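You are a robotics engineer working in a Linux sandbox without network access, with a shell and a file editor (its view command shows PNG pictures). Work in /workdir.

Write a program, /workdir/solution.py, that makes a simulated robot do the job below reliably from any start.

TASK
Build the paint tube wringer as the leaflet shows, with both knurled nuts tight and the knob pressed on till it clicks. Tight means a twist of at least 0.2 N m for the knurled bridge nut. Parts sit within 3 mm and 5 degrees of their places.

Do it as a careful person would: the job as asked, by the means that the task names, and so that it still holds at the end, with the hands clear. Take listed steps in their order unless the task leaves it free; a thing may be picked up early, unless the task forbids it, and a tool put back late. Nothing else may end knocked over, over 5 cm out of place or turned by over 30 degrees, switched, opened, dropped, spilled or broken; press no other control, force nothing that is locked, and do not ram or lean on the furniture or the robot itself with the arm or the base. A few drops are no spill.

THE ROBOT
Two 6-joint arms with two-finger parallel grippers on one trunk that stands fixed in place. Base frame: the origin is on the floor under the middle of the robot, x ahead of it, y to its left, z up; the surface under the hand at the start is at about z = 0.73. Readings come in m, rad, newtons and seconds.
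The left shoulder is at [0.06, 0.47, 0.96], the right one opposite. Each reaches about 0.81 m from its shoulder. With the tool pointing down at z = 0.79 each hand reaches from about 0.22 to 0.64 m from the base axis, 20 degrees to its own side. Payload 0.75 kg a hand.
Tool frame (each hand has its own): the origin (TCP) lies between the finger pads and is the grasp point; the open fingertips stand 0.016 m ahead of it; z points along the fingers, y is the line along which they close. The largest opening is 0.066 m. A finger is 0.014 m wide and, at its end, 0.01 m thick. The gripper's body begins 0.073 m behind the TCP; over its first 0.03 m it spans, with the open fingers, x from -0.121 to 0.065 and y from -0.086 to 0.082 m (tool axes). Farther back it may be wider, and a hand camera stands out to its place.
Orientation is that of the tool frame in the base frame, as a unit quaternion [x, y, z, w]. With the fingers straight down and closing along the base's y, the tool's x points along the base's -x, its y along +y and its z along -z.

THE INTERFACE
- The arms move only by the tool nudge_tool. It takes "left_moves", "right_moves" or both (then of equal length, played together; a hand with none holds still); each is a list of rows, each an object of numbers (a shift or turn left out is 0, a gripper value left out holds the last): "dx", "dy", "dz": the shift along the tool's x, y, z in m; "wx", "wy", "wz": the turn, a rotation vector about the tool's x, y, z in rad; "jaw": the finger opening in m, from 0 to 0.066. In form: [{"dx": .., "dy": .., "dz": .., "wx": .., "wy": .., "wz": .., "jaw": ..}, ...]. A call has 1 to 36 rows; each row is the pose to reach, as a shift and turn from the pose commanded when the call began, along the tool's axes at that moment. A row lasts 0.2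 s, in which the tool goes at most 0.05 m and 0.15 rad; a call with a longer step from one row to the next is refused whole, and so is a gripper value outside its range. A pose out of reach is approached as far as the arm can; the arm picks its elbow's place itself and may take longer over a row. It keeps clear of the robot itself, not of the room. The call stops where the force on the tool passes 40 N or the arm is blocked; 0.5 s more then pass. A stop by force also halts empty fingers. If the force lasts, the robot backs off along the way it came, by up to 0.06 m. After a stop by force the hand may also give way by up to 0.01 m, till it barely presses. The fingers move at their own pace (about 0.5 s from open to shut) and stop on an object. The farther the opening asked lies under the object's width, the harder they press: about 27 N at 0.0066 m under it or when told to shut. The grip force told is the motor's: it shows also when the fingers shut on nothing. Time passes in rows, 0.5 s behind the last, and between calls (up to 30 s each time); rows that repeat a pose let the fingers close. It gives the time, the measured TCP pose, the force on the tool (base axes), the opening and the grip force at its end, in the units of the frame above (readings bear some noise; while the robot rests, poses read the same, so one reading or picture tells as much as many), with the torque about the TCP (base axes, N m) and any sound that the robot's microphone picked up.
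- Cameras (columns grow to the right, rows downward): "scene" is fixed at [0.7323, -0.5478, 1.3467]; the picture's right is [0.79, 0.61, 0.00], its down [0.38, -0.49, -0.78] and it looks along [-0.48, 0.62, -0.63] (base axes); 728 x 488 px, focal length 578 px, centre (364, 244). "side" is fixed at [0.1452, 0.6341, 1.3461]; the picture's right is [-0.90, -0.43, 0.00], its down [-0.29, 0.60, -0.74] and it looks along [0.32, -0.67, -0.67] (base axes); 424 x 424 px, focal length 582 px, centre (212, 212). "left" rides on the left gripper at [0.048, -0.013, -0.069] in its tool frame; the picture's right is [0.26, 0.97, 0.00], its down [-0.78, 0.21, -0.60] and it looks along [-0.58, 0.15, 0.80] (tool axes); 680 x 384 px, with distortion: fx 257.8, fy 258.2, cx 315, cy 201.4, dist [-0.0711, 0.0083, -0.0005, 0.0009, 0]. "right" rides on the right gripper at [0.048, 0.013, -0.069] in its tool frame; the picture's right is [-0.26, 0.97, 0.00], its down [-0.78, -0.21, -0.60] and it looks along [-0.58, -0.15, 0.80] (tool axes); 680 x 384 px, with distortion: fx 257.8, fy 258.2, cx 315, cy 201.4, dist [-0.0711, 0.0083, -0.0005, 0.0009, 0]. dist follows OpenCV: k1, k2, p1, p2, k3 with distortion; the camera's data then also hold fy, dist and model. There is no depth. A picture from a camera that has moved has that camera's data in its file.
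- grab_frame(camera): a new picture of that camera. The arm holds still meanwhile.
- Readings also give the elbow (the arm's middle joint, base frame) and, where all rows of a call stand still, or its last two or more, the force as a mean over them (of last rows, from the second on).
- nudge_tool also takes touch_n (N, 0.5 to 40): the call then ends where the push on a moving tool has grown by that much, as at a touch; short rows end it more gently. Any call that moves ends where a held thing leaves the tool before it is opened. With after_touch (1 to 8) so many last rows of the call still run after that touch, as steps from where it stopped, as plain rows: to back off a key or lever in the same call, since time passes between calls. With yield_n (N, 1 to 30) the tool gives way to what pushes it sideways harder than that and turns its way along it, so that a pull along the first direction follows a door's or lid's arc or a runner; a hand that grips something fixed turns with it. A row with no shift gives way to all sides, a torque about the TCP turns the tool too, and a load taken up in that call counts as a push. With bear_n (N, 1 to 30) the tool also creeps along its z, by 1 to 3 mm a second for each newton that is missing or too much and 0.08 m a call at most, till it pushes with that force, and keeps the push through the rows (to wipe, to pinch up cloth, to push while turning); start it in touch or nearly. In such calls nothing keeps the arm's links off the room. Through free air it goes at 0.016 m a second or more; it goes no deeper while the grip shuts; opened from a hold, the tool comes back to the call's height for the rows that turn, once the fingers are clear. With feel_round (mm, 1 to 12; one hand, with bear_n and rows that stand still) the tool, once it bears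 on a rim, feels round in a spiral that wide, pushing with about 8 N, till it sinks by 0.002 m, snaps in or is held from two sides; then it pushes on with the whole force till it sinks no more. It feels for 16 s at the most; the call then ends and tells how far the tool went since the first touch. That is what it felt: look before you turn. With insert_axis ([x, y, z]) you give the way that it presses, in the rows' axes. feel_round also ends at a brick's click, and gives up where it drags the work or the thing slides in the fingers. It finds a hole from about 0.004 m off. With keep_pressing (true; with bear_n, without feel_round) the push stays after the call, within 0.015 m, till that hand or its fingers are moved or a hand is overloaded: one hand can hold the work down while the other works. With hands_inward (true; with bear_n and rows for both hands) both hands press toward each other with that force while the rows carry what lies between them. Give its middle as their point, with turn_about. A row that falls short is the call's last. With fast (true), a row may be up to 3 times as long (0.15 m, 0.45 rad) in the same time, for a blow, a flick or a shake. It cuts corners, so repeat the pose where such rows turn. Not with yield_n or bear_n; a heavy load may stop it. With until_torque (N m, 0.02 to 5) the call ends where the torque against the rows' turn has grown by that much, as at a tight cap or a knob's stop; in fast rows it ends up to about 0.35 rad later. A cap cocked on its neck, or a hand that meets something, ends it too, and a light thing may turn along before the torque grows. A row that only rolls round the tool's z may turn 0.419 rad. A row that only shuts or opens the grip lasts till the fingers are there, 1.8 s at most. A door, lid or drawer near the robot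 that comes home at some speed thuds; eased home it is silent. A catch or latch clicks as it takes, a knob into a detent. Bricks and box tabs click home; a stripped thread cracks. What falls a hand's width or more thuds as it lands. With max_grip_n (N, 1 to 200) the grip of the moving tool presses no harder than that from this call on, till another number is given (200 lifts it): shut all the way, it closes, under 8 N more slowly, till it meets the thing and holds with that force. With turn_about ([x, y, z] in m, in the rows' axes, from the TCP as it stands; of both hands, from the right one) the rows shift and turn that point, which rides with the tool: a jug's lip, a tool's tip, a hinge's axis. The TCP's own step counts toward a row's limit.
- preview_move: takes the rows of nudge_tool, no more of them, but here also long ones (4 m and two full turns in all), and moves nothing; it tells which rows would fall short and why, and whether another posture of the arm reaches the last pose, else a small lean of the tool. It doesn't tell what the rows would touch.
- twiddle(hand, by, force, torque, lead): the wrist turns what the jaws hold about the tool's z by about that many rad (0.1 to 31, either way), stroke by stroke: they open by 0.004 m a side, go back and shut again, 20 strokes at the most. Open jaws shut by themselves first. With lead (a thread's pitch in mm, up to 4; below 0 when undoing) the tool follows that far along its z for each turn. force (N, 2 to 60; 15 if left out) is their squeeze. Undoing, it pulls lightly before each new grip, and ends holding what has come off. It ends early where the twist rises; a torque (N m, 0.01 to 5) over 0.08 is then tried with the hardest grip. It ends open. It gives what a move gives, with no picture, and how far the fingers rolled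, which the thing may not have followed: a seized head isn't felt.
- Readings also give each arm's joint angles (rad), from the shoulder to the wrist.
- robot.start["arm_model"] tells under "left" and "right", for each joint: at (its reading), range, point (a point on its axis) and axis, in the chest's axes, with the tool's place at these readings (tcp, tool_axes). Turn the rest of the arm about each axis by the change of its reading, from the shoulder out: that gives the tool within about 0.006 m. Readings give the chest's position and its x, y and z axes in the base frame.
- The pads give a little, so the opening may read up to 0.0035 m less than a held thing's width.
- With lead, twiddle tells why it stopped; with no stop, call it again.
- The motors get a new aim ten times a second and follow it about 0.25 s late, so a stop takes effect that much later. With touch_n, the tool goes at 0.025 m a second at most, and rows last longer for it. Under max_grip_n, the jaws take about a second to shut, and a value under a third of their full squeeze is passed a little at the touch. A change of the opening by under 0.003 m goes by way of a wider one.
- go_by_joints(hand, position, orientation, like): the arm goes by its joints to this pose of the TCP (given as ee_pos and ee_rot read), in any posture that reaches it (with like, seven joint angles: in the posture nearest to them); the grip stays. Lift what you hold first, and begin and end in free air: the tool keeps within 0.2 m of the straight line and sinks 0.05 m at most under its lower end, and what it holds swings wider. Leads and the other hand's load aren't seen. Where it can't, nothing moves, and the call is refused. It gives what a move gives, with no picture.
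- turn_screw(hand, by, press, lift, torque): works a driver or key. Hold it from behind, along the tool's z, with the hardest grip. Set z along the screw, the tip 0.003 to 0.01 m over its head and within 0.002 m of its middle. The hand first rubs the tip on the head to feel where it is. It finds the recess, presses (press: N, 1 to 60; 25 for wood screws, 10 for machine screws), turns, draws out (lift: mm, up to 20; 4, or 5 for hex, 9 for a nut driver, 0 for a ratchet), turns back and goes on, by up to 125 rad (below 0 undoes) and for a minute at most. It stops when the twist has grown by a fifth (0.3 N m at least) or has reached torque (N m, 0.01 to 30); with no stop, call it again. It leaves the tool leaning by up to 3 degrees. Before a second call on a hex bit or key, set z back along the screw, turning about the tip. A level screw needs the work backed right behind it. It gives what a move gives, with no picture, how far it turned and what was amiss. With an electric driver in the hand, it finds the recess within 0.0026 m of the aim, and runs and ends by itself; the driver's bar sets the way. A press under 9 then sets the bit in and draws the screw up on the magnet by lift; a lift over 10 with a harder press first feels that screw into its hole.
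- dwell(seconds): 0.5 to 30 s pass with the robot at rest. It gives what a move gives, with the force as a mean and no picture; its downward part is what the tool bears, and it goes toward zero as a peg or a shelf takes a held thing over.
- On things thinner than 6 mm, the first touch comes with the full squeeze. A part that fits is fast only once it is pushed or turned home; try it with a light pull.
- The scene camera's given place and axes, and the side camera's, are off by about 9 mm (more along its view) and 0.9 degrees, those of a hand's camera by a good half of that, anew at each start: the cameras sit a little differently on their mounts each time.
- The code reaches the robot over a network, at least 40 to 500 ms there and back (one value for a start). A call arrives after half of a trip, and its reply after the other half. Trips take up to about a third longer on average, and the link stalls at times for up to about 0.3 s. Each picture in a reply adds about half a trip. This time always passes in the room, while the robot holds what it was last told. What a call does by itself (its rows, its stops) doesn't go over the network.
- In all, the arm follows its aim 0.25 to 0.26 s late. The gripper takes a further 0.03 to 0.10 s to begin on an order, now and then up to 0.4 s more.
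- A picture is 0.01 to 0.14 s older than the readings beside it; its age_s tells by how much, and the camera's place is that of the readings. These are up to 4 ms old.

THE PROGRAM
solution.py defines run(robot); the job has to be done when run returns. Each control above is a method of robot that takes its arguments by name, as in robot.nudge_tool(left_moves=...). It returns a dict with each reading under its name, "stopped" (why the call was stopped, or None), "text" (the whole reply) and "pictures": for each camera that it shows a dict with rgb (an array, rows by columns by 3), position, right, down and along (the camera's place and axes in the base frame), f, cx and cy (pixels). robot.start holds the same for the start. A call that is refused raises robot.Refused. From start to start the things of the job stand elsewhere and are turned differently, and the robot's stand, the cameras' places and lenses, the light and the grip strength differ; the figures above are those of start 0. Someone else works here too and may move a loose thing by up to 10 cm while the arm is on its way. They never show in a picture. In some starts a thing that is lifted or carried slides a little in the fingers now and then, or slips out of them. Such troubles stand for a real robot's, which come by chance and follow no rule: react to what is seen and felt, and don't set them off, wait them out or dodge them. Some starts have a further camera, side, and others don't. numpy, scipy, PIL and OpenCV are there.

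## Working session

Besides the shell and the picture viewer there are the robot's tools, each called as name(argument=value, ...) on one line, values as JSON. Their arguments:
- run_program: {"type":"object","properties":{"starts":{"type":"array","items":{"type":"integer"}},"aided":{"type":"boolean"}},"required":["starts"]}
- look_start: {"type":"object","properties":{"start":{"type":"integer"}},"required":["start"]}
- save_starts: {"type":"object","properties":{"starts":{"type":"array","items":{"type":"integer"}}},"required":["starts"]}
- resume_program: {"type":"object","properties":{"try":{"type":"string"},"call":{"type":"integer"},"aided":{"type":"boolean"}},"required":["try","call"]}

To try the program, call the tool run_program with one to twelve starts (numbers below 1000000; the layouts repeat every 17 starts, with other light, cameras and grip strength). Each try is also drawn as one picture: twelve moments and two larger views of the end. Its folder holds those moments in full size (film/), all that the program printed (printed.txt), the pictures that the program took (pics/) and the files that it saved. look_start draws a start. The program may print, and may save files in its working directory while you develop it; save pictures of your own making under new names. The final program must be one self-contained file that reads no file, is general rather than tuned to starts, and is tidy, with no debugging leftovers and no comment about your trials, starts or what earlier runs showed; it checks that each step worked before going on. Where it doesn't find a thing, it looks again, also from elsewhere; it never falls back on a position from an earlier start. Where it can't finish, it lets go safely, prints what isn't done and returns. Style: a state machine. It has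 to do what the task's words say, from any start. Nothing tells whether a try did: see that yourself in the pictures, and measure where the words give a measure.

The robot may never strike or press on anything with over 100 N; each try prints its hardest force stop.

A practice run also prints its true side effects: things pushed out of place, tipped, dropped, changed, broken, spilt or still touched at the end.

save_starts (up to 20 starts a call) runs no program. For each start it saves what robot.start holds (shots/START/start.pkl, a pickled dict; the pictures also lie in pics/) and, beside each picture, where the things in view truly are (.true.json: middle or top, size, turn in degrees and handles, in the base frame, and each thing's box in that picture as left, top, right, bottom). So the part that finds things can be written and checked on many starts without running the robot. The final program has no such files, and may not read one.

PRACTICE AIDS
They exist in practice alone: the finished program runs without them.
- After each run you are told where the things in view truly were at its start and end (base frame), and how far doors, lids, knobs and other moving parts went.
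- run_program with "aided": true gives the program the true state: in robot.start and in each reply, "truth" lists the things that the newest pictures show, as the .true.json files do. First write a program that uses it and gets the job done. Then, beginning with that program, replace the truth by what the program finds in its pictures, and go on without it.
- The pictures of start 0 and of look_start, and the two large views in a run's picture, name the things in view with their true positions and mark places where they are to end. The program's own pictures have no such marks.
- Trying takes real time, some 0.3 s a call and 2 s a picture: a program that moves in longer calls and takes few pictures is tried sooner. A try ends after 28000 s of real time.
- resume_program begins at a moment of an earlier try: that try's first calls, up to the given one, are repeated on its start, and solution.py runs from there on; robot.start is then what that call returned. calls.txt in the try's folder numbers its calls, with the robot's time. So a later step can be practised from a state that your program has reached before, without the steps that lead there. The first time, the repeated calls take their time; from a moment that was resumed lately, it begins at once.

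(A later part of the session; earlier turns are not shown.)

```bash
cd /workdir; cat src/00* src/10_geometry.py src/20_camera.py src/25_shapes.py 2>/dev/null
```

```text
"""Builds the paint tube wringer: rollers, bridge, two nuts, knob.

All places are kept in the work mat's frame: the origin is the middle of the mat's top face, x points away
from the robot, y to its left, z up. The mat's printed grid tells where a hand camera truly is; from that
each arm is calibrated, and the parts are measured by fitting their shapes to the edges in the pictures.
"""
from functools import cached_property

import cv2
import numpy as np
from scipy.optimize import least_squares
from scipy.spatial import ConvexHull
from scipy.spatial.transform import Rotation

# ---------------------------------------------------------------------------------------------- geometry

EX, EY, EZ = np.eye(3)
MM = 0.001
DOWN = np.diag([-1.0, 1.0, -1.0])


class Trouble(Exception):
    """A step did not work."""


def pose(rot=None, pos=None):
    out = np.eye(4)
    if rot is not None:
        out[:3, :3] = rot
    if pos is not None:
        out[:3, 3] = pos
    return out


def turn(vector):
    return cv2.Rodrigues(np.asarray(vector, float))[0]


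def turn_of(rot):
    return Rotation.from_matrix(rot).as_rotvec()


def rot_y(angle):
    c, s = np.cos(angle), np.sin(angle)
    return np.array([[c, 0, s], [0, 1, 0], [-s, 0, c]])


def rot_z(angle):
    c, s = np.cos(angle), np.sin(angle)
    return np.array([[c, -s, 0], [s, c, 0], [0, 0, 1]])


def inverse(a):
    return pose(a[:3, :3].T, -a[:3, :3].T @ a[:3, 3])


def carry(a, points):
    return np.asarray(points, float) @ a[:3, :3].T + a[:3, 3]


def shifted(a, shift):
    return pose(a[:3, :3], a[:3, 3] + shift)


def stepped(a, step):
    """The pose shifted by step[:3] and turned about its own origin by step[3:], both in the outer axes."""
    return pose(turn(step[3:]) @ a[:3, :3], a[:3, 3] + step[:3])


def gap(a, b):
    """The step that takes pose b to pose a."""
    return np.r_[a[:3, 3] - b[:3, 3], turn_of(a[:3, :3] @ b[:3, :3].T)]


def norm(v, axis=-1):
    return np.linalg.norm(v, axis=axis)


def unit(v):
    v = np.asarray(v, float)
    return v / (norm(v)[..., None] + 1e-12)


def angle_between(a, b):
    return np.arccos(np.clip(unit(a) @ unit(b), -1, 1))


def swing(a, b):
    """The least rotation that takes direction a to direction b."""
    return turn(unit(np.cross(a, b)) * angle_between(a, b))


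def nearest_rotation(matrix):
    u, _, vt = np.linalg.svd(matrix)
    return u @ vt


def yaw_of(a):
    return np.arctan2(a[1, 0], a[0, 0])


def wrap(angle):
    return (angle + np.pi) % (2 * np.pi) - np.pi


# ---------------------------------------------------------------------------------------------- pictures

MAT_HALF = np.array([0.17, 0.26])
MAT_HEIGHT = 0.738
TABLE = -0.008
PITCH = 0.02
GRID_X = np.arange(-0.15, 0.151, PITCH)
GRID_Y = np.arange(-0.24, 0.241, PITCH)
GRID = np.array([[[x, y, 0], [0, PITCH, 0]] for x in GRID_X for y in GRID_Y[:-1]]
                + [[[x, y, 0], [PITCH, 0, 0]] for x in GRID_X[:-1] for y in GRID_Y])


def sample(image, pixels):
    """The image's values at these pixel places; zero outside it."""
    flat = pixels.reshape(-1, 2).astype(np.float32)
    count = len(flat)
    flat = np.concatenate([flat, np.zeros((256 - count % 256, 2), np.float32)]).reshape(-1, 256, 2)
    out = cv2.remap(image, flat, None, cv2.INTER_LINEAR, borderMode=cv2.BORDER_CONSTANT)
    return out.reshape((-1,) + image.shape[2:])[:count].reshape(pixels.shape[:-1] + image.shape[2:])


def shrink(mask, size):
    return cv2.erode(mask.astype(np.uint8), np.ones((size, size), np.uint8)) > 0


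def grow(mask, size):
    return cv2.dilate(mask.astype(np.uint8), np.ones((size, size), np.uint8)) > 0


class View:
    """One picture, its lens and the place of its camera."""

    def __init__(self, picture):
        self.rgb = np.asarray(picture["rgb"])
        self.focal = np.array([picture["f"], picture.get("fy", picture["f"])], float)
        self.centre = np.array([picture["cx"], picture["cy"]], float)
        self.dist = np.array(picture.get("dist", [0] * 5), float)
        axes = np.c_[picture["right"], picture["down"], picture["along"]]
        self.read = pose(nearest_rotation(axes), picture["position"])
        self.place = self.read
        self.height, self.width = self.rgb.shape[:2]
        self.located = False
        self.tool = None
        self.fingers = np.zeros((self.height, self.width), bool)
        self.mat_colour = None

    @cached_property
    def soft(self):
        return cv2.GaussianBlur(self.rgb.astype(np.float32), (0, 0), 0.7)

    def green(self):
        r, g, b = np.moveaxis(self.soft, 2, 0)
        total = r + g + b + 12
        return (g - r > 0.035 * total) & (g - b > 0.005 * total)

    def pale(self):
        """Pixels much brighter than the mat and of little colour, as the table's are."""
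        rgb, green = self.soft, self.green()
        level = np.median(rgb[green].sum(1)) if green.any() else 200
        return (rgb.sum(2) > 1.5 * level) & (rgb[..., 0] < 1.45 * rgb[..., 2]) & ~green

    def tinted(self, tint, points):
        """Which of the points look like this material. The mat's colour is the white balance."""
        r, g, b = np.moveaxis(np.log((sample(self.soft, self.project(points)) + 4) / (self.mat_colour + 4)), -1, 0)
        light, warm, yellow = (r + g + b) / 3, r - g, g - b
        plain = (warm > 0.12) & (warm < 0.45) & (yellow < 0.15)
        return {"red": (warm > 0.65) & (yellow < 0.25),
                "gold": (warm > 0.12) & (yellow > 0.15) & (yellow > warm - 0.2),
                "black": plain & (light < 0.42) & (yellow < warm - 0.27),
                "cream": plain & (light > 0.45) & (yellow > warm - 0.305),
                "grey": plain & (light > 0.1)}[tint]

    def _distort(self, x, y):
        k1, k2, p1, p2, k3 = self.dist
        r2 = np.minimum(x * x + y * y, 6)
        gain = 1 + r2 * (k1 + r2 * (k2 + r2 * k3))
        return gain, 2 * p1 * x * y + p2 * (r2 + 2 * x * x), p1 * (r2 + 2 * y * y) + 2 * p2 * x * y

    def project(self, points, place=None):
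        place = self.place if place is None else place
        local = (np.asarray(points, float) - place[:3, 3]) @ place[:3, :3]
        depth = np.maximum(local[..., 2], 1e-4)
        x, y = local[..., 0] / depth, local[..., 1] / depth
        gain, dx, dy = self._distort(x, y)
        return np.stack([x * gain + dx, y * gain + dy], -1) * self.focal + self.centre

    def rays(self, pixels):
        """Directions in the camera's axes."""
        seen = (np.asarray(pixels, float) - self.centre) / self.focal
        x, y = seen[..., 0], seen[..., 1]
        for _ in range(8):
            gain, dx, dy = self._distort(x, y)
            x, y = (seen[..., 0] - dx) / gain, (seen[..., 1] - dy) / gain
        return np.stack([x, y, np.ones_like(x)], -1)

    def on_plane(self, pixels, height):
        way = self.rays(pixels) @ self.place[:3, :3].T
        return self.place[:3, 3] + way * ((height - self.place[2, 3]) / np.minimum(way[..., 2], -1e-3))[..., None]

    def shows(self, points, margin=2):
        """Which of the points lie in the picture, clear of the hand's own fingers."""
        points = np.asarray(points, float)
        ahead = unit(points - self.place[:3, 3]) @ self.place[:3, 2] > 0.4
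        u, v = np.moveaxis(self.project(points), -1, 0)
        inside = ahead & (u >= margin) & (v >= margin) & (u < self.width - 1 - margin) & (v < self.height - 1 - margin)
        return inside & ~self.fingers[np.where(inside, v, 0).round().astype(int), np.where(inside, u, 0).round().astype(int)]


class GridFit:
    """Finds where a camera truly is from the mat's printed grid."""

    def __init__(self, view):
        self.view = view
        self.mat = view.green()
        self.inner = shrink(self.mat, 3).astype(np.float32)
        self.light = np.log(view.rgb.astype(np.float32).sum(2) + 20)

    def run(self, guess, blind):
        """Sets the view's place; blind means that the guess may be degrees and centimetres off."""
        view = self.view
        view.place = guess
        if blind:
            view.located = self._lock() and self._refine((4, 2)) and self._choose_cell(guess) and self._refine((2, 2))
        else:
            view.located = self._refine((4, 2, 2))
            miss = gap(view.place, guess)
            view.located = view.located and norm(miss[:3]) < 7 * MM and norm(miss[3:]) < 0.03
        if not view.located:
            view.place = guess
        return view.located

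    def _lines(self, span):
        """Model points on the grid, where each was seen, and the direction across its line."""
        view = self.view
        points = GRID[:, 0, None] + GRID[:, 1, None] * np.linspace(0.12, 0.88, 13)[None, :, None]
        points = points[view.shows(points[:, 6])]
        pixels = view.project(points)
        along = pixels[:, -1] - pixels[:, 0]
        across = unit(along[:, ::-1] * [-1, 1])
        beside = points[:, 6] + unit(points[:, -1] - points[:, 0])[:, [1, 0, 2]] * PITCH
        spacing = np.abs(((view.project(beside) - pixels[:, 6]) * across).sum(1))
        use = (sample(self.inner, pixels[:, 6]) > 0.9) & (norm(along) > 5) & (spacing > 7)
        points, pixels, across, spacing = points[use, 6], pixels[use], across[use], spacing[use]
        if len(points) == 0:
            return points, pixels[:, 6], across
        steps = np.arange(-span - 3, span + 3.01, 0.5)
        probe = pixels[:, :, None] + steps[None, None, :, None] * across[:, None, None]
        light, on_mat = sample(self.light, probe), sample(self.inner, probe) > 0.99
        light = cv2.GaussianBlur(light.reshape(-1, len(steps)), (7, 1), 1.2).reshape(light.shape)
        rise, fall = light[..., 5:-5] - light[..., :-10], light[..., 5:-5] - light[..., 10:]
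        valid = on_mat[..., 5:-5] & on_mat[..., :-10] & on_mat[..., 10:]
        steps, count = steps[5:-5], valid.sum(1)
        ridge = (np.clip(np.minimum(rise, fall) / 2 + (rise + fall) / 4, -0.15, 0.15) * valid).sum(1)
        ridge = ridge / np.maximum(count, 1) * (count >= 7) * (np.abs(steps) < spacing[:, None] / 2)
        rows, top = np.arange(len(ridge)), ridge[:, 1:-1].argmax(1) + 1
        a, b, c = ridge[rows, top - 1], ridge[rows, top], ridge[rows, top + 1]
        offset = steps[top] + 0.25 * (a - c) / np.minimum(a - 2 * b + c, -1e-9)
        good = (b > 0.008) & (b >= a) & (b >= c) & (a > 0) & (c > 0)
        return points[good], (pixels[:, 6] + offset[:, None] * across)[good], across[good]

    def _refine(self, spans):
        view, start = self.view, self.view.place
        trust = 1 / np.r_[[0.01] * 3, [0.05] * 3] ** 2
        for span in spans:
            points, seen, across = self._lines(span)
            if len(points) < 30:
                return False
            scale = span / 3 if span > 2 else 0.35

            def errors(place):
                return ((view.project(points, place) - seen) * across).sum(1)

            for _ in range(3):
                error = errors(view.place)
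                slope = np.stack([(errors(stepped(view.place, e * 1e-5)) - error) / 1e-5 for e in np.eye(6)], 1)
                weight = 1 / (scale ** 2 + error ** 2)
                normal = slope.T @ (slope * weight[:, None]) + np.diag(trust)
                pull = slope.T @ (weight * error) + gap(view.place, start) * trust
                view.place = stepped(view.place, -np.linalg.solve(normal, pull))
        view.information = normal
        close = np.abs(errors(view.place)) < 0.5
        return close.sum() >= 30 and close.mean() > 0.8

    def _ridges(self):
        """Rays through bright line pixels on the mat, and the normals of the planes that hold those lines."""
        view = self.view
        ridge = cv2.GaussianBlur(self.light, (0, 0), 0.9) - cv2.GaussianBlur(self.light, (0, 0), 2.2)
        ridge = np.clip(ridge * shrink(self.mat, 7), -0.03, 0.03)
        du, dv = cv2.Sobel(ridge, -1, 1, 0), cv2.Sobel(ridge, -1, 0, 1)
        uu, uv, vv = (cv2.GaussianBlur(k, (0, 0), 3) for k in (du * du, du * dv, dv * dv))
        v, u = np.nonzero((np.hypot(uu - vv, 2 * uv) > 0.55 * (uu + vv)) & (ridge > 0.004))
        every = max(1, len(u) // 4000)
        u, v = u[::every], v[::every]
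        slant = np.arctan2(2 * uv[v, u], uu[v, u] - vv[v, u]) / 2
        rays = view.rays(np.c_[u, v])
        return unit(rays), unit(np.cross(rays, view.rays(np.c_[u - np.sin(slant), v + np.cos(slant)])))

    def _lock(self):
        """The camera's axes from the lines' directions, its height from their spacing, its place within a cell."""
        view = self.view
        rays, normals = self._ridges()
        if len(rays) < 100:
            return False
        rot = view.place[:3, :3]
        for scale in (0.1, 0.1, 0.05, 0.05, 0.03, 0.03, 0.02, 0.02):
            turned = normals @ rot.T
            family = (np.abs(turned[:, 1]) < np.abs(turned[:, 0])).astype(int)
            error, slope = (turned * np.eye(3)[family]).sum(1), np.cross(turned, np.eye(3)[family])
            weight = 1 / (1 + (error / scale) ** 2) ** 2
            normal = slope.T @ (slope * weight[:, None]) + 1e-3 * np.eye(3)
            rot = turn(-np.linalg.solve(normal, slope.T @ (weight * error))) @ rot
        use = np.abs(error) < 0.15
        rays, family = rays[use] @ rot.T, family[use]
        if min((family == 0).sum(), (family == 1).sum()) < 20:
            return False
        x_axis, y_axis = (self._vanishing(rays[family == k], k) for k in (0, 1))
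        fix = nearest_rotation(np.array([x_axis, y_axis, np.cross(x_axis, y_axis)]))
        rays = rays @ fix.T
        steep = rays[:, 2] < -0.55
        rays, family = rays[steep], family[steep]
        if min((family == 0).sum(), (family == 1).sum()) < 20:
            return False
        heights = view.place[2, 3] + np.arange(-0.03, 0.03, 0.0005)
        spread = np.where(family == 1, rays[:, 0], rays[:, 1]) / -rays[:, 2]
        waves = np.exp(2j * np.pi * np.outer(heights, spread) / PITCH)
        waves = np.c_[waves[:, family == 1].mean(1), waves[:, family == 0].mean(1)]
        best = np.abs(waves).sum(1).argmax()
        xy = np.array([GRID_X[0], GRID_Y[0]]) - np.angle(waves[best]) * PITCH / (2 * np.pi)
        xy += PITCH * np.round((view.place[:2, 3] - xy) / PITCH)
        view.place = pose(fix @ rot, [*xy, heights[best]])
        return True

    @staticmethod
    def _vanishing(rays, k):
        """The direction near axis k about which the rays bunch most sharply into lines."""
        rays, best = rays[::max(1, len(rays) // 700)], np.zeros(2)
        for side, rise, width in ((0.005, 0.008, 0.003), (0.001, 0.0016, 0.002)):
            tries = best + np.array([[i * side, j * rise] for i in range(-5, 6) for j in range(-10, 11)])
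            angles = np.arctan2(rays[:, 1 - k] - tries[:, :1] * rays[:, k], tries[:, 1:] * rays[:, k] - rays[:, 2])
            size = int(np.pi / width) + 1
            bins = np.clip((angles + np.pi / 2) / width, 0, size - 1).astype(int) + size * np.arange(len(tries))[:, None]
            counts = np.bincount(bins.ravel(), minlength=size * len(tries)).reshape(len(tries), size)
            best = tries[((counts[:, 1:] + counts[:, :-1]) ** 2).sum(1).argmax()]
        axis = np.zeros(3)
        axis[k], axis[1 - k], axis[2] = 1, best[0], best[1]
        return unit(axis)

    def _choose_cell(self, guess):
        """The grid repeats; the mat's outline tells by how many whole cells the place is off."""
        view = self.view
        cells = np.stack(np.meshgrid(np.arange(-0.24, 0.241, PITCH), np.arange(-0.33, 0.331, PITCH), [0.0]), -1)
        cells = cells.reshape(-1, 3)
        points = cells[:, None] + np.array([[i, j, 0] for i in (-5, 0, 5) for j in (-5, 0, 5)]) * MM
        votes = sample(self.inner - 0.4 * view.pale().astype(np.float32), view.project(points))
        votes = (votes * view.shows(points)).mean(1)
        shifts = PITCH * np.array([[i, j, 0] for i in range(-3, 4) for j in range(-3, 4)])
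        scores = np.array([votes[(np.abs(cells + s)[:, :2] < MAT_HALF).all(1)].sum()
                           - (norm(view.place[:3, 3] + s - guess[:3, 3]) / 0.025) ** 2 / 2 for s in shifts])
        view.place = shifted(view.place, shifts[scores.argmax()])
        return np.diff(np.sort(scores))[-1] > 1.5


def find_mat(views):
    """The mat's pose in the robot's base frame, to a centimetre or two."""
    step = 0.005
    xs, ys = np.arange(0.0, 0.9, step), np.arange(-0.7, 0.7, step)
    best = (-np.inf, None)
    marks = [view.green().astype(np.float32) - 0.5 * view.pale().astype(np.float32) for view in views]
    for yaw in np.radians(np.arange(-30, 31, 2)):
        points = np.stack(np.meshgrid(xs, ys, [MAT_HEIGHT], indexing="ij"), -1)[:, :, 0] @ rot_z(yaw).T
        votes = sum(sample(mark, view.project(points)) * view.shows(points) for mark, view in zip(marks, views))
        size = tuple(int(n) | 1 for n in np.round(2 * MAT_HALF[::-1] / step))
        score = cv2.blur(votes.astype(np.float32), size, borderType=cv2.BORDER_CONSTANT)
        if score.max() > best[0]:
            best = (score.max(), pose(rot_z(yaw), points[score >= 0.998 * score.max()].mean(0)))
    if best[0] < 0.15:
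        raise Trouble("the work mat is not in view")
    return best[1]


# ---------------------------------------------------------------------------------------------- shapes

def block(xs, ys, zs):
    return np.array([[x, y, z] for x in xs for y in ys for z in zs], float)


def ring(radius, height, sides=24, at=(0, 0)):
    angles = np.arange(sides) * 2 * np.pi / sides
    return np.c_[at[0] + radius * np.cos(angles), at[1] + radius * np.sin(angles), np.full(sides, height)]


def rod(*rings, sides=24, at=(0, 0)):
    """A round body along z from (radius, height) pairs."""
    return np.concatenate([ring(radius, height, sides, at) for radius, height in rings])


def prism(outline, ys):
    return np.array([[x, y, z] for x, z in outline for y in ys], float)


FINGER = [(16, -1.5, 8.5, 0, 2.5), (0, -8, 12.5, 1, 9.5), (-20, -16, 19.5, 2.2, 18.5), (-42, -27, 29, 3.5, 26),
          (-52, -27, 29, 4, 28), (-73, -22, 23, 5, 28)]


def finger(opening, side):
    """A finger's cross-sections in the tool's frame, from its tip back."""
    return np.array([[[x, side * (y + opening / MM / 2), z] for x, y in ((a, c), (b, c), (b, d), (a, d))]
                     for z, a, b, c, d in FINGER]) * MM


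def finger_mask(view, mount, opening):
    mask = np.zeros((view.height, view.width), np.uint8)
    for side in (-1, 1):
        sections = finger(opening, side)
        for near, far in zip(sections, sections[1:]):
            points = np.linspace(near, far, 8).reshape(-1, 3)
            points = points[unit(points - mount[:3, 3]) @ mount[:3, 2] > 0.2]
            if len(points) > 2:
                cv2.fillConvexPoly(mask, cv2.convexHull(view.project(points, mount).round().astype(np.int32)), 1)
    return grow(mask, 5)


class Shape:
    """A rigid thing as a union of convex bodies (corner points in mm), with points along its edges."""

    def __init__(self, bodies, holes=(), step=2.0):
        self.bodies = [np.asarray(body, float) * MM for body in bodies]
        self.planes, rows = [], []
        for body in self.bodies:
            hull = ConvexHull(body)
            self.planes.append(np.unique(hull.equations.round(6), axis=0))
            for i, j in ((i, j) for i, beside in enumerate(hull.neighbors) for j in beside if i < j):
                one, other = hull.equations[[i, j], :3]
                if one @ other < 0.9995:
                    a, b = body[np.intersect1d(hull.simplices[i], hull.simplices[j])]
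                    count = max(1, round(norm(b - a) / MM / step))
                    rows += [[a + (b - a) * (k + 0.5) / count, unit(b - a), one, other] for k in range(count)]
        sharp = [one @ other < 0.8 for _, _, one, other in rows]
        for points, facing in holes:
            tangents = unit(np.roll(points, -1, 0) - np.roll(points, 1, 0))
            rows += [[point * MM, tangent, facing, facing] for point, tangent in zip(points, tangents)]
            sharp += [True] * len(points)
        self.points, self.tangents, self.one, self.other = np.moveaxis(np.array(rows), 1, 0)
        self.sharp = np.array(sharp)
        self.corners = np.concatenate(self.bodies)
        self.middle = (self.corners.min(0) + self.corners.max(0)) / 2
        self.radius = norm(self.corners - self.middle).max()

    def hides(self, place, eye, points):
        """Which of the points lie behind this thing, as seen from the eye."""
        eye, points = carry(inverse(place), eye), carry(inverse(place), points)
        hidden = np.zeros(len(points), bool)
        near = np.nonzero(norm(np.cross(unit(points - eye), self.middle - eye)) < self.radius)[0]
        for planes in self.planes if len(near) else ():
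            start, rate = planes[:, :3] @ eye + planes[:, 3] + 0.15 * MM, (points[near] - eye) @ planes[:, :3].T
            cut = -start / np.where(np.abs(rate) < 1e-12, 1e-12, rate)
            hidden[near] |= np.where(rate < 0, cut, 0).max(1).clip(0) < np.where(rate >= 0, cut, 1).min(1).clip(max=1)
        return hidden

    def edges(self, place, view, others=()):
        """The edge points that the view shows, their directions, and which of them belong to the outline."""
        eye = view.place[:3, 3]
        sight = carry(inverse(place), eye) - self.points
        one, other = (sight * self.one).sum(1) > 0, (sight * self.other).sum(1) > 0
        index = np.nonzero((one != other) | (one & self.sharp))[0]
        index = index[view.shows(carry(place, self.points[index]), 6)]
        for shape, where in [(self, place), *others]:
            index = index[~shape.hides(where, eye, carry(place, self.points[index]))]
        return carry(place, self.points[index]), self.tangents[index] @ place[:3, :3].T, (one != other)[index]


COLOUR_MIX = np.array([[1, 1, 1], [2.5, -2.5, 0], [1, 1, -2]]).T / 3
CLEAR_EDGE = 0.06


def edge_peaks(view, points, tangents, span):
    """For each model point: its pixel, the direction across its edge, and the colour steps along that line."""
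    pixels = view.project(points)
    along = unit(view.project(points + 0.1 * MM * tangents) - pixels)
    across = along[:, ::-1] * [-1, 1]
    steps = np.arange(-span - 1, span + 1.01, 0.5)
    probe = pixels[:, None, None] + steps[:, None, None] * across[:, None, None] + np.c_[[-1.2, 0, 1.2]] * along[:, None, None]
    colours = sample(view.soft, probe).mean(2)
    change = norm((colours[:, 2:] - colours[:, :-2]) @ COLOUR_MIX) / (colours.mean((1, 2))[:, None] + 25)
    a, b, c = change[:, :-2], change[:, 1:-1], change[:, 2:]
    offsets = steps[2:-2] + 0.25 * np.clip((a - c) / np.minimum(a - 2 * b + c, -1e-9), -1, 1)
    strength = np.where((b > a) & (b >= c), b ** 2 / (b ** 2 + CLEAR_EDGE ** 2), 0)
    return pixels, across, offsets, strength * (0.5 + 0.5 * b / (change.max(1, keepdims=True) + 1e-9))


def fit(shape, guess, views, spread, others=(), spans=(8, 4, 3)):
    """Moves the shape onto the pictures' edges. The spread (six deviations in the outer axes, or their
    covariance) tells how far from the guess it may be. Gives the pose and a score from 0 to 1."""
    spread = np.asarray(spread, float)
    trust = np.linalg.inv(np.diag(spread ** 2) if spread.ndim == 1 else spread)
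    place, score = guess, 0.0
    for span in spans:
        slopes, offsets, strengths = [], [], []
        for view in views:
            points, tangents, _ = shape.edges(place, view, others)
            if len(points):
                pixels, across, offset, strength = edge_peaks(view, points, tangents, span)
                slope = np.stack([((view.project(points + 1e-5 * e) - pixels) * across).sum(1) for e in np.eye(3)], 1) / 1e-5
                slopes.append(np.c_[slope, np.cross(points - place[:3, 3], slope)])
                offsets.append(offset)
                strengths.append(strength)
        if sum(map(len, slopes)) < 12:
            return place, 0.0
        slope, offset, strength = map(np.concatenate, (slopes, offsets, strengths))
        step, away = np.zeros(6), gap(place, guess)
        for width in np.geomspace(span / 2.5, max(0.6, span / 7), 7):
            miss = offset - (slope @ step)[:, None]
            belief = strength * np.exp(-(miss / width) ** 2 / 2)
            belief /= belief.sum(1, keepdims=True) + 0.15
            weight = 0.5 / max(1, width) ** 2
            step += np.linalg.solve(weight * slope.T @ (slope * belief.sum(1)[:, None]) + trust,
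                                    weight * slope.T @ (belief * miss).sum(1) - trust @ (away + step))
        place = stepped(place, step)
        score = (strength * np.exp(-(offset - (slope @ step)[:, None]) ** 2 / 2)).max(1).mean()
    return place, score
```

```bash
cd /workdir; cat src/27_parts.py src/30_arm.py src/35_kinds.py
```

```text
# ---------------------------------------------------------------------------------------------- the kit

SLOT_X, STUD_X, STUD_Y, STUD_TOP, CHEEK_TOP = 20.0, 37.0, 40.0, 93.3, 74.0
BRIDGE_THICK = 9.0
SHAFT_END = 67.6
ALONG_SHAFT = turn([np.pi / 2, 0, 0])


def frame_shape():
    bodies = [block((-55, 59.6), (-57.8, 57.8), (5, 15)), block((-49.3, -20.6), (-25.3, 25.3), (15, 19.5)),
              prism([(-9.7, 15), (52, 15), (46, CHEEK_TOP), (2, CHEEK_TOP)], (46, 49.7))]
    for side in (-1, 1):
        faces = (34.2 * side, 46 * side)
        bodies += [prism([(-9.7, 15), (15.7, 15), (15.7, 69), (13.8, CHEEK_TOP), (2, CHEEK_TOP)], faces),
                   prism([(52, 15), (24.3, 15), (24.3, 69), (26.2, CHEEK_TOP), (46, CHEEK_TOP)], faces),
                   block((14, 26), faces, (15, 33.7)),
                   rod((2.7, CHEEK_TOP), (2.7, STUD_TOP - 1), (1.8, STUD_TOP), sides=12, at=(STUD_X, STUD_Y * side))]
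    return Shape(bodies, step=3)


def roller_shape(long_end):
    return Shape([rod((10.8, -32.5), (10.8, 32.5)), rod((3, -44.3), (3.8, -43.3), (3.8, long_end - 1), (3, long_end), sides=12)])


FRAME = frame_shape()
STEEL, BRASS = roller_shape(SHAFT_END), roller_shape(44.3)
BRIDGE = Shape([block((-23, 23), (-51.9, 51.9), (0, BRIDGE_THICK))] + [block((-10, -4), (y - 4, y + 4), (-8, 0)) for y in (-40, 40)],
               [(ring(3.2, z, 12, (10, y)), way * EZ) for y in (-STUD_Y, STUD_Y) for z, way in ((BRIDGE_THICK, 1), (0, -1))])
NUT = Shape([rod((13.85, 4), (13.85, 13.2), (13.15, 14), sides=32), rod((6.5, 0), (6.5, 4), sides=16)],
            [(ring(3.2, 14, 12), EZ), (ring(3.2, 0, 12), -EZ)])
KNOB = Shape([rod((18.8, 8), (18.8, 19.8), (16, 23), sides=36), rod((9.5, 0), (9.5, 8), sides=20)], [(ring(4, 0, 10), -EZ)])


FIXTURES = Shape([block((x - 15, x + 15), (y - 5, y + 5), (0, 19)) for x in (-60, 40) for y in (134, 216)]
                 + [block((46, 88), (y - 5, y + 5), (0, 9)) for y in (-145, -195)] + [rod((4, 0), (4, 12), sides=8, at=(-105, -165))], step=20)
ROBOT_SLAB = Shape([block((-300, 179), (-700, 700), (770, 836))], step=500)


def spread_about(place, deviations, origin):
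    """The covariance at an origin, in the outer axes, of deviations along and about the axes of a place."""
    lever = np.kron(np.eye(2), place[:3, :3])
    lever[:3, 3:] = np.cross(place[:3, :3].T, origin - place[:3, 3]).T
    return lever @ np.diag(np.asarray(deviations) ** 2) @ lever.T


# ---------------------------------------------------------------------------------------------- arms

UPPER_ARM, ELBOW_OFFSET, FOREARM, HAND = 0.3059, 0.1959, 0.300, 0.1998
REACH = 0.592
OPEN = 0.066
ROW_KEYS = ("dx", "dy", "dz", "wx", "wy", "wz")


def forward(shoulder, q):
    """Tool pose for the angles of waist, shoulder, elbow, forearm roll, wrist bend and wrist roll."""
    waist = rot_z(q[0])
    forearm = waist @ rot_y(q[1] + q[2])
    tool = forearm @ rot_z(q[3]) @ rot_y(q[4]) @ rot_z(q[5])
    upper = waist @ rot_y(q[1] + ELBOW_OFFSET)[:, 2]
    return pose(tool, shoulder + upper * UPPER_ARM + forearm[:, 2] * FOREARM + tool[:, 2] * HAND)


def backward(shoulder, tool):
    """The joint angles for a tool pose, with the elbow up."""
    wrist = tool[:3, 3] - tool[:3, 2] * HAND - shoulder
    span = np.clip(norm(wrist), 0.05, UPPER_ARM + FOREARM - 1e-6)
    waist, slope = np.arctan2(wrist[1], wrist[0]), np.arctan2(np.hypot(wrist[0], wrist[1]), wrist[2])
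    upper = slope - np.arccos((UPPER_ARM ** 2 + span ** 2 - FOREARM ** 2) / (2 * UPPER_ARM * span)) - ELBOW_OFFSET
    fore = slope + np.arccos((FOREARM ** 2 + span ** 2 - UPPER_ARM ** 2) / (2 * FOREARM * span))
    rest = (rot_z(waist) @ rot_y(fore)).T @ tool[:3, :3]
    return np.array([waist, upper, fore - upper, np.arctan2(rest[1, 2], rest[0, 2]),
                     np.arccos(np.clip(rest[2, 2], -1, 1)), np.arctan2(rest[2, 1], -rest[2, 0])])


class Calibration:
    """Turns an arm's read joint angles into its true pose: joint zeros, the arm's foot, the camera's mount."""

    SPREAD = np.r_[0.02, 0.01, 0.01, 0.05, 0.04, 0.06, 0.03, 0.03, 0.005, 0.005, 0.005, 0.03, [0.006] * 3, [0.007] * 3]

    def __init__(self, shoulder, base, mount):
        self.shoulder, self.base_guess, self.mount_guess = shoulder, base, mount
        self.sightings = []
        self._set(np.zeros(18))

    def _set(self, values):
        self.values, self.zeros = values, values[:6]
        self.base = stepped(self.base_guess, values[6:12])
        self.mount = stepped(self.mount_guess, values[12:])

    def tool(self, q):
        return self.base @ forward(self.shoulder, q + self.zeros)

    def joints(self, tool):
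        return backward(self.shoulder, inverse(self.base) @ tool) - self.zeros

    def add(self, q, view):
        lever = np.eye(6)
        lever[:3, 3:] = np.cross(np.eye(3), view.place[:3, 2] * 0.085).T
        spread = lever @ np.linalg.inv(view.information) @ lever.T + np.diag(np.r_[[0.25 * MM] * 3, [0.0008] * 3] ** 2)
        self.sightings.append((q, view.place, np.linalg.cholesky(np.linalg.inv(spread)).T @ lever))

        def errors(values):
            self._set(values)
            misses = [weight @ gap(place, self.tool(q) @ self.mount) for q, place, weight in self.sightings]
            return np.concatenate(misses + [values / self.SPREAD])

        self._set(least_squares(errors, self.values, x_scale=self.SPREAD, loss="soft_l1", f_scale=3, max_nfev=8).x)


class Friction:
    """How far each joint trails its command: a sag, and a dead band against the way it moves."""

    def __init__(self):
        self.state = np.c_[[0, -18, -9, 0, 0, 0], [5.5, 14, 5.5, 2.5, 3, 3.5]] * 1e-3
        self.spread = np.array([np.diag([5e-3, 2.5e-3]) ** 2] * 6)

    def lag(self, ways):
        return self.state[:, 0] + ways * self.state[:, 1]

    def unsettle(self, amount):
        self.spread += np.diag([amount, amount / 3]) ** 2

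    def learn(self, ways, lags, noise):
        for j in np.nonzero(np.abs(ways) > 0.9)[0]:
            row = np.array([1, ways[j]])
            gain = self.spread[j] @ row / (row @ self.spread[j] @ row + noise ** 2)
            self.state[j] += gain * np.clip(lags[j] - row @ self.state[j], -0.012, 0.012)
            self.spread[j] -= np.outer(gain, row @ self.spread[j])
        self.state[:, 1] = np.clip(self.state[:, 1], 0.001, 0.03)


class Arm:
    """One arm with its camera. Poses given to it and taken from it are true ones, in the mat's frame."""

    def __init__(self, robot, side, mat):
        start = robot.start
        self.robot, self.side = robot, side
        self.outward = 1 if side == "left" else -1
        self.shoulder = np.array(start["chest position"]) + start["arm_model"][side]["point"][1]
        self.sounds = []
        self.note(start)
        self.command = self.read
        self.model = Calibration(self.shoulder, inverse(mat), inverse(self.read) @ View(start["pictures"][side]).read)
        self.friction = Friction()
        self.ways = np.zeros(6)
        self.aim = self.q
        self.touch_up = np.eye(4)
        self.mat_colours = []

    def note(self, reply):
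        self.read = pose(Rotation.from_quat(reply[self.side + "_ee_rot"]).as_matrix(), reply[self.side + "_ee_pos"])
        self.q = backward(self.shoulder, self.read)
        self.opening = reply[self.side + "_gripper_width"]
        self.force = np.array(reply.get(self.side + "_mean force", reply[self.side + "_contact_force"]))
        self.torque = np.array(reply[self.side + "_ft_torque"])
        self.sounds += [line for line in reply.get("text", "").splitlines() if line.startswith("heard")]
        self.reply = reply
        return reply

    @property
    def tool(self):
        return self.touch_up @ self.model.tool(self.q)

    @property
    def root(self):
        return carry(self.model.base, self.shoulder)

    def joints(self, tool):
        return self.model.joints(inverse(self.touch_up) @ tool)

    def stretch(self, tool):
        return norm(tool[:3, 3] - tool[:3, 2] * HAND - self.root)

    def reaches(self, tool, limit=REACH):
        if not 0.25 < self.stretch(tool) < limit:
            return False
        q = self.joints(tool)
        return q[1] < 1.17 and abs(q[3]) < 2.0 and 0.3 < q[4] < 2.1 and abs(q[5]) < 2.95

    def pulled_in(self, tool):
        """The pose, moved toward the shoulder as far as it is out of reach."""
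        while self.stretch(tool) > REACH + 0.008:
            tool = shifted(tool, unit(self.root - tool[:3, 3] + tool[:3, 2] * HAND) * MM)
        return tool

    def way_through(self, goals):
        """The tool's poses on the way, and whether the wrist stays clear of its straight position."""
        route = np.array(self.route(self.q, goals, 0.012))
        smooth = route[:, 4].min() > min(0.25, self.q[4] - 0.02) and np.abs(route[:, 3]).max() < 2.3
        return [self.touch_up @ self.model.tool(q) for q in route], smooth

    def look(self, learn=False):
        """A picture from the hand camera, with the camera's true place."""
        view = View(self.robot.grab_frame(camera=self.side)["pictures"][self.side])
        self.read = view.read @ inverse(self.model.mount_guess)
        self.q = backward(self.shoulder, self.read)
        view.fingers = finger_mask(view, self.model.mount, self.opening)
        guess = self.model.tool(self.q) @ self.model.mount
        fit = GridFit(view)
        if len(self.model.sightings) < 6 or not fit.run(guess, blind=False):
            fit.run(guess, blind=True)
            if len(self.model.sightings) >= 6 and norm(gap(view.place, guess)[:3]) > 8 * MM:
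                view.place, view.located = guess, False
        if view.located and learn:
            self.model.add(self.q, view)
        elif view.located:
            self.touch_up = view.place @ inverse(guess)
        else:
            view.place = self.touch_up @ guess
        view.tool = view.place @ inverse(self.model.mount)
        if learn or not self.mat_colours:
            green = view.green()
            self.mat_colours.append(np.median(view.soft[green], 0) if green.any() else [70, 90, 80])
        view.mat_colour = np.median(self.mat_colours, 0)
        return view

    def _route(self, start, goal, speed):
        """Joint angles along a straight line of the tool; the wrist roll goes the way its range allows."""
        a, b = forward(self.shoulder, start), forward(self.shoulder, goal)
        tip = turn_of(swing(a[:3, 2], b[:3, 2]))
        spin = abs(goal[5] - start[5]) + abs(goal[0] - start[0]) + abs(goal[3] - start[3]) + norm(tip)
        count = max(norm(b[:3, 3] - a[:3, 3]) / speed, spin / min(0.12, speed * 8))
        shares = np.arange(1, int(count) + 2) / (int(count) + 1)
        if count > 4:
            shares = np.r_[shares[0] / 3, shares[:-1], 1 - shares[0] / 3, 1 - shares[0] / 9, 1]
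        route = []
        for share in shares:
            q = backward(self.shoulder, pose(turn(tip * share) @ a[:3, :3], a[:3, 3] + share * (b - a)[:3, 3]))
            q[5] = start[5] + share * (goal[5] - start[5])
            route.append(q)
        return route

    def route(self, start, goals, speed):
        route = [start]
        for goal in goals:
            route += self._route(route[-1], self.joints(goal), speed)
        return route

    def _send(self, commands, **options):
        """Plays commanded poses, split where a step or a call would be too long. True if all were played."""
        poses, last = [], self.command
        for command in commands:
            step = gap(command, last)
            parts = int(max(norm(step[:3]) / 0.048, norm(step[3:]) / 0.145)) + 1
            poses += [stepped(last, step * (k + 1) / parts) for k in range(parts)]
            last = command
        while poses:
            batch, poses = poses[:36], poses[36:]
            local = [inverse(self.command) @ p for p in batch]
            rows = [dict(zip(ROW_KEYS, np.r_[p[:3, 3], turn_of(p[:3, :3])].tolist())) for p in local]
            reply = self.note(self.robot.nudge_tool(**{self.side + "_moves": rows}, **options))
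            if reply["stopped"] or "short by" in reply["text"]:
                self.command, self.aim = self.read, self.q
                return False
            self.command = batch[-1]
        return True

    def follow(self, route, wait=1, **options):
        """Plays joint angles, each joint led by its friction. The first row is where the arm is meant to be now."""
        commands, held = [], route[0].copy()
        for q in route[1:]:
            moving = np.abs(q - held) > 0.0006
            self.ways = np.where(moving, np.sign(q - held), self.ways)
            held = np.where(moving, q, held)
            commands.append(forward(self.shoulder, q + self.friction.lag(self.ways)))
        self.aim = route[-1]
        self.friction.unsettle(0.0008 + 0.006 * min(np.abs(route[-1] - route[0])[:5].max(), 0.6))
        return self._send(commands + commands[-1:] * wait, **options)

    def move(self, *goals, speed=0.03, free=True, wait=1):
        """Goes straight from goal to goal. Not free: the tool may touch something, so nothing is learnt from its lag."""
        route = self.route(self.q if free else self.aim, goals, speed)
        done = self.follow(route, wait)
        if done and free:
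            lags = backward(self.shoulder, self.command) - self.q
            self.friction.learn(self.ways, lags, 0.0015 + 0.12 * min(speed, np.abs(route[-1] - route[0]).max() / 3))
        return done

    def swing_round(self, tools, **options):
        """Carries the tool through closely spaced poses; joints that hardly take part rest in the middle of their play."""
        route = np.array([self.joints(tool) for tool in tools])
        still = np.ptp(route, axis=0) < 0.005
        route[:, still], self.ways[still] = route[-1, still], 0
        return self.follow(route, **options)

    def settle(self, goal, point=(0, 0, 0), axis=EZ, within=0.5 * MM, along=1.5 * MM, tries=8):
        """Corrects the pose till a point that rides with the tool is where the goal puts it, across and along an axis."""
        for left in range(tries, -1, -1):
            miss = carry(goal, point) - carry(self.tool, point)
            if norm(np.cross(miss, axis)) < within and abs(miss @ axis) < along and norm(gap(goal, self.tool)[3:]) < 0.008 + 12 * within:
                return True
            if left:
                self.move(goal, speed=0.008)
        return False

    def set_jaws(self, opening):
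        self.note(self.robot.nudge_tool(**{self.side + "_moves": [{"jaw": float(opening)}] * 3}))

    def reset_command(self, goal=None):
        """Goes by the joints to a pose in free air, so that the commanded pose is known exactly again."""
        self.aim = self.q if goal is None else self.joints(goal)
        self.command = forward(self.shoulder, self.aim + self.friction.lag(0))
        self.ways = np.zeros(6)
        self.note(self.robot.go_by_joints(hand=self.side, position=self.command[:3, 3].tolist(),
                                          orientation=Rotation.from_matrix(self.command[:3, :3]).as_quat().tolist(),
                                          like=self.reply[self.side + "_joint angles"]))


# ---------------------------------------------------------------------------------------------- grips

class Grip:
    """A way to hold a part: the tool's pose in the part's frame. A rough one only serves to shift the part."""

    def __init__(self, rot, point, floor, width, opening, cost, pad=3.5, rough=False):
        """The fingers' ends come down to the height floor, and their line pad passes through the point (mm)."""
        lowest = (np.concatenate([finger(opening * MM, side)[:2].reshape(-1, 3) for side in (-1, 1)]) @ rot[2]).min()
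        height = floor * MM - lowest
        depth = (point[2] * MM - height - pad * MM * rot[2, 0]) / rot[2, 2]
        self.tool = pose(rot, np.array(point) * MM - rot @ [pad * MM, 0, depth])
        self.width, self.opening, self.cost, self.rough = width * MM, opening * MM, cost, rough


def leaned(degrees):
    return DOWN @ rot_y(np.radians(degrees))


def lean_cost(degrees):
    return (degrees / 25) ** 2


class Kind:
    """A sort of part: its shape and look, how it may be held, how it is symmetric and how it may lie."""

    def __init__(self, shape, tint, grips, turns, rests, twin=None):
        self.shape, self.tint, self.grips, self.rests = shape, tint, grips, rests
        self.twin = None if twin is None else pose(twin)
        self.turns = [pose(rot) for rot in turns]
        body = shape.bodies[0]
        self.centre = (body.min(0) + body.max(0)) / 2
        self.inside = self.centre + 0.6 * (np.linspace(body, self.centre, 3, endpoint=False).reshape(-1, 3) - self.centre)

    def squared(self, place):
        """The same pose of a round part, with its x level."""
        if len(self.turns) == 1:
            return place
        axis = place[:3, 2]
        x = unit(np.cross(EZ, axis) if abs(axis[2]) < 0.995 else np.cross(EY, axis))
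        return pose(np.c_[x, np.cross(axis, x), axis], place[:3, 3])

    def uprights(self, place):
        """The part's own directions that point up when it lies on a level floor."""
        if self.shape in (STEEL, BRASS):
            return [unit(place[2, :3] * [1, 1, 0])]
        return [BRIDGE_REST[2]] if self.shape is BRIDGE else [EZ, -EZ]

    def lying(self, rot, spot, floor=0.0):
        """The pose with this attitude, its centre over the spot and its lowest point on the floor."""
        height = 0.0 if self.shape is FRAME else -(self.shape.corners @ rot[2]).min()
        return pose(rot, [*(spot[:2] - (rot @ self.centre)[:2]), floor + height])


def about_z(step):
    return [rot_z(angle) for angle in np.radians(np.arange(0, 360, step))]


def round_rests():
    tipped = [rot @ rot_y(angle) for angle in (0.75, 1.7) for rot in about_z(45)]
    return [np.eye(3), rot_y(np.pi)] + tipped


def roller_grips():
    """Made for a roller that lies along y on the floor, then put into the roller's own axes."""
    grips = []
    for flip in (-np.pi / 2, np.pi / 2):
        for lean in range(-30, 31, 10):
            for along, depth in ((0, 8.5), (-12, 8.5), (12, 8.5), (0, 5.5), (-12, 5.5), (12, 5.5)):
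                cost = lean_cost(lean) + abs(along) / 12 + (8.5 - depth) / 3
                grip = Grip(rot_z(flip) @ leaned(lean), (0, along, 0), -depth - 0.08 * abs(lean), 21.4, 35, cost)
                grip.tool = pose(ALONG_SHAFT.T) @ grip.tool
                grips.append(grip)
    return grips


def bridge_grips():
    return [Grip(rot_y(np.radians(skew)) @ rot_z(flip) @ leaned(lean), (0, along, 6), 3.2 - abs(skew) * 0.35, 46, 55,
                 lean_cost(lean) + abs(along) / 12 + abs(skew) / 8, rough=skew != 0)
            for skew in (0, -14, 14) for flip in (-np.pi / 2, np.pi / 2) for lean in range(-45, 46, 15) for along in (0, -15, 15)]


BRIDGE_REST = rot_y(0.283)
ROLLER_RESTS = [rot @ ALONG_SHAFT for rot in about_z(22.5)]
NUT_GRIPS = [Grip(leaned(lean), (0, 0, 8), 2, 26.4, 40, lean_cost(lean), pad=1 if lean == 0 else 3.5) for lean in range(-50, 51, 10)]
KNOB_GRIPS = [Grip(leaned(lean), (0, 0, 14), 6, 37.6, 50, lean_cost(lean) / 2) for lean in range(-50, 51, 5)]
STEEL_KIND = Kind(STEEL, "grey", roller_grips(), about_z(10), ROLLER_RESTS, rot_y(np.pi))
BRASS_KIND = Kind(BRASS, "gold", roller_grips(), about_z(10) + [rot_y(np.pi) @ rot for rot in about_z(10)], ROLLER_RESTS[:8])
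BRIDGE_KIND = Kind(BRIDGE, "black", bridge_grips(), [np.eye(3)],
                   [rot @ rot_y(tip) for rot in about_z(15) for tip in (0, 0.283, 0.55)], rot_z(np.pi))
NUT_KIND = Kind(NUT, "gold", NUT_GRIPS, about_z(15), round_rests())
KNOB_KIND = Kind(KNOB, "cream", KNOB_GRIPS, about_z(15), round_rests())
FRAME_KIND = Kind(FRAME, "red", [], [np.eye(3)], about_z(15))
```

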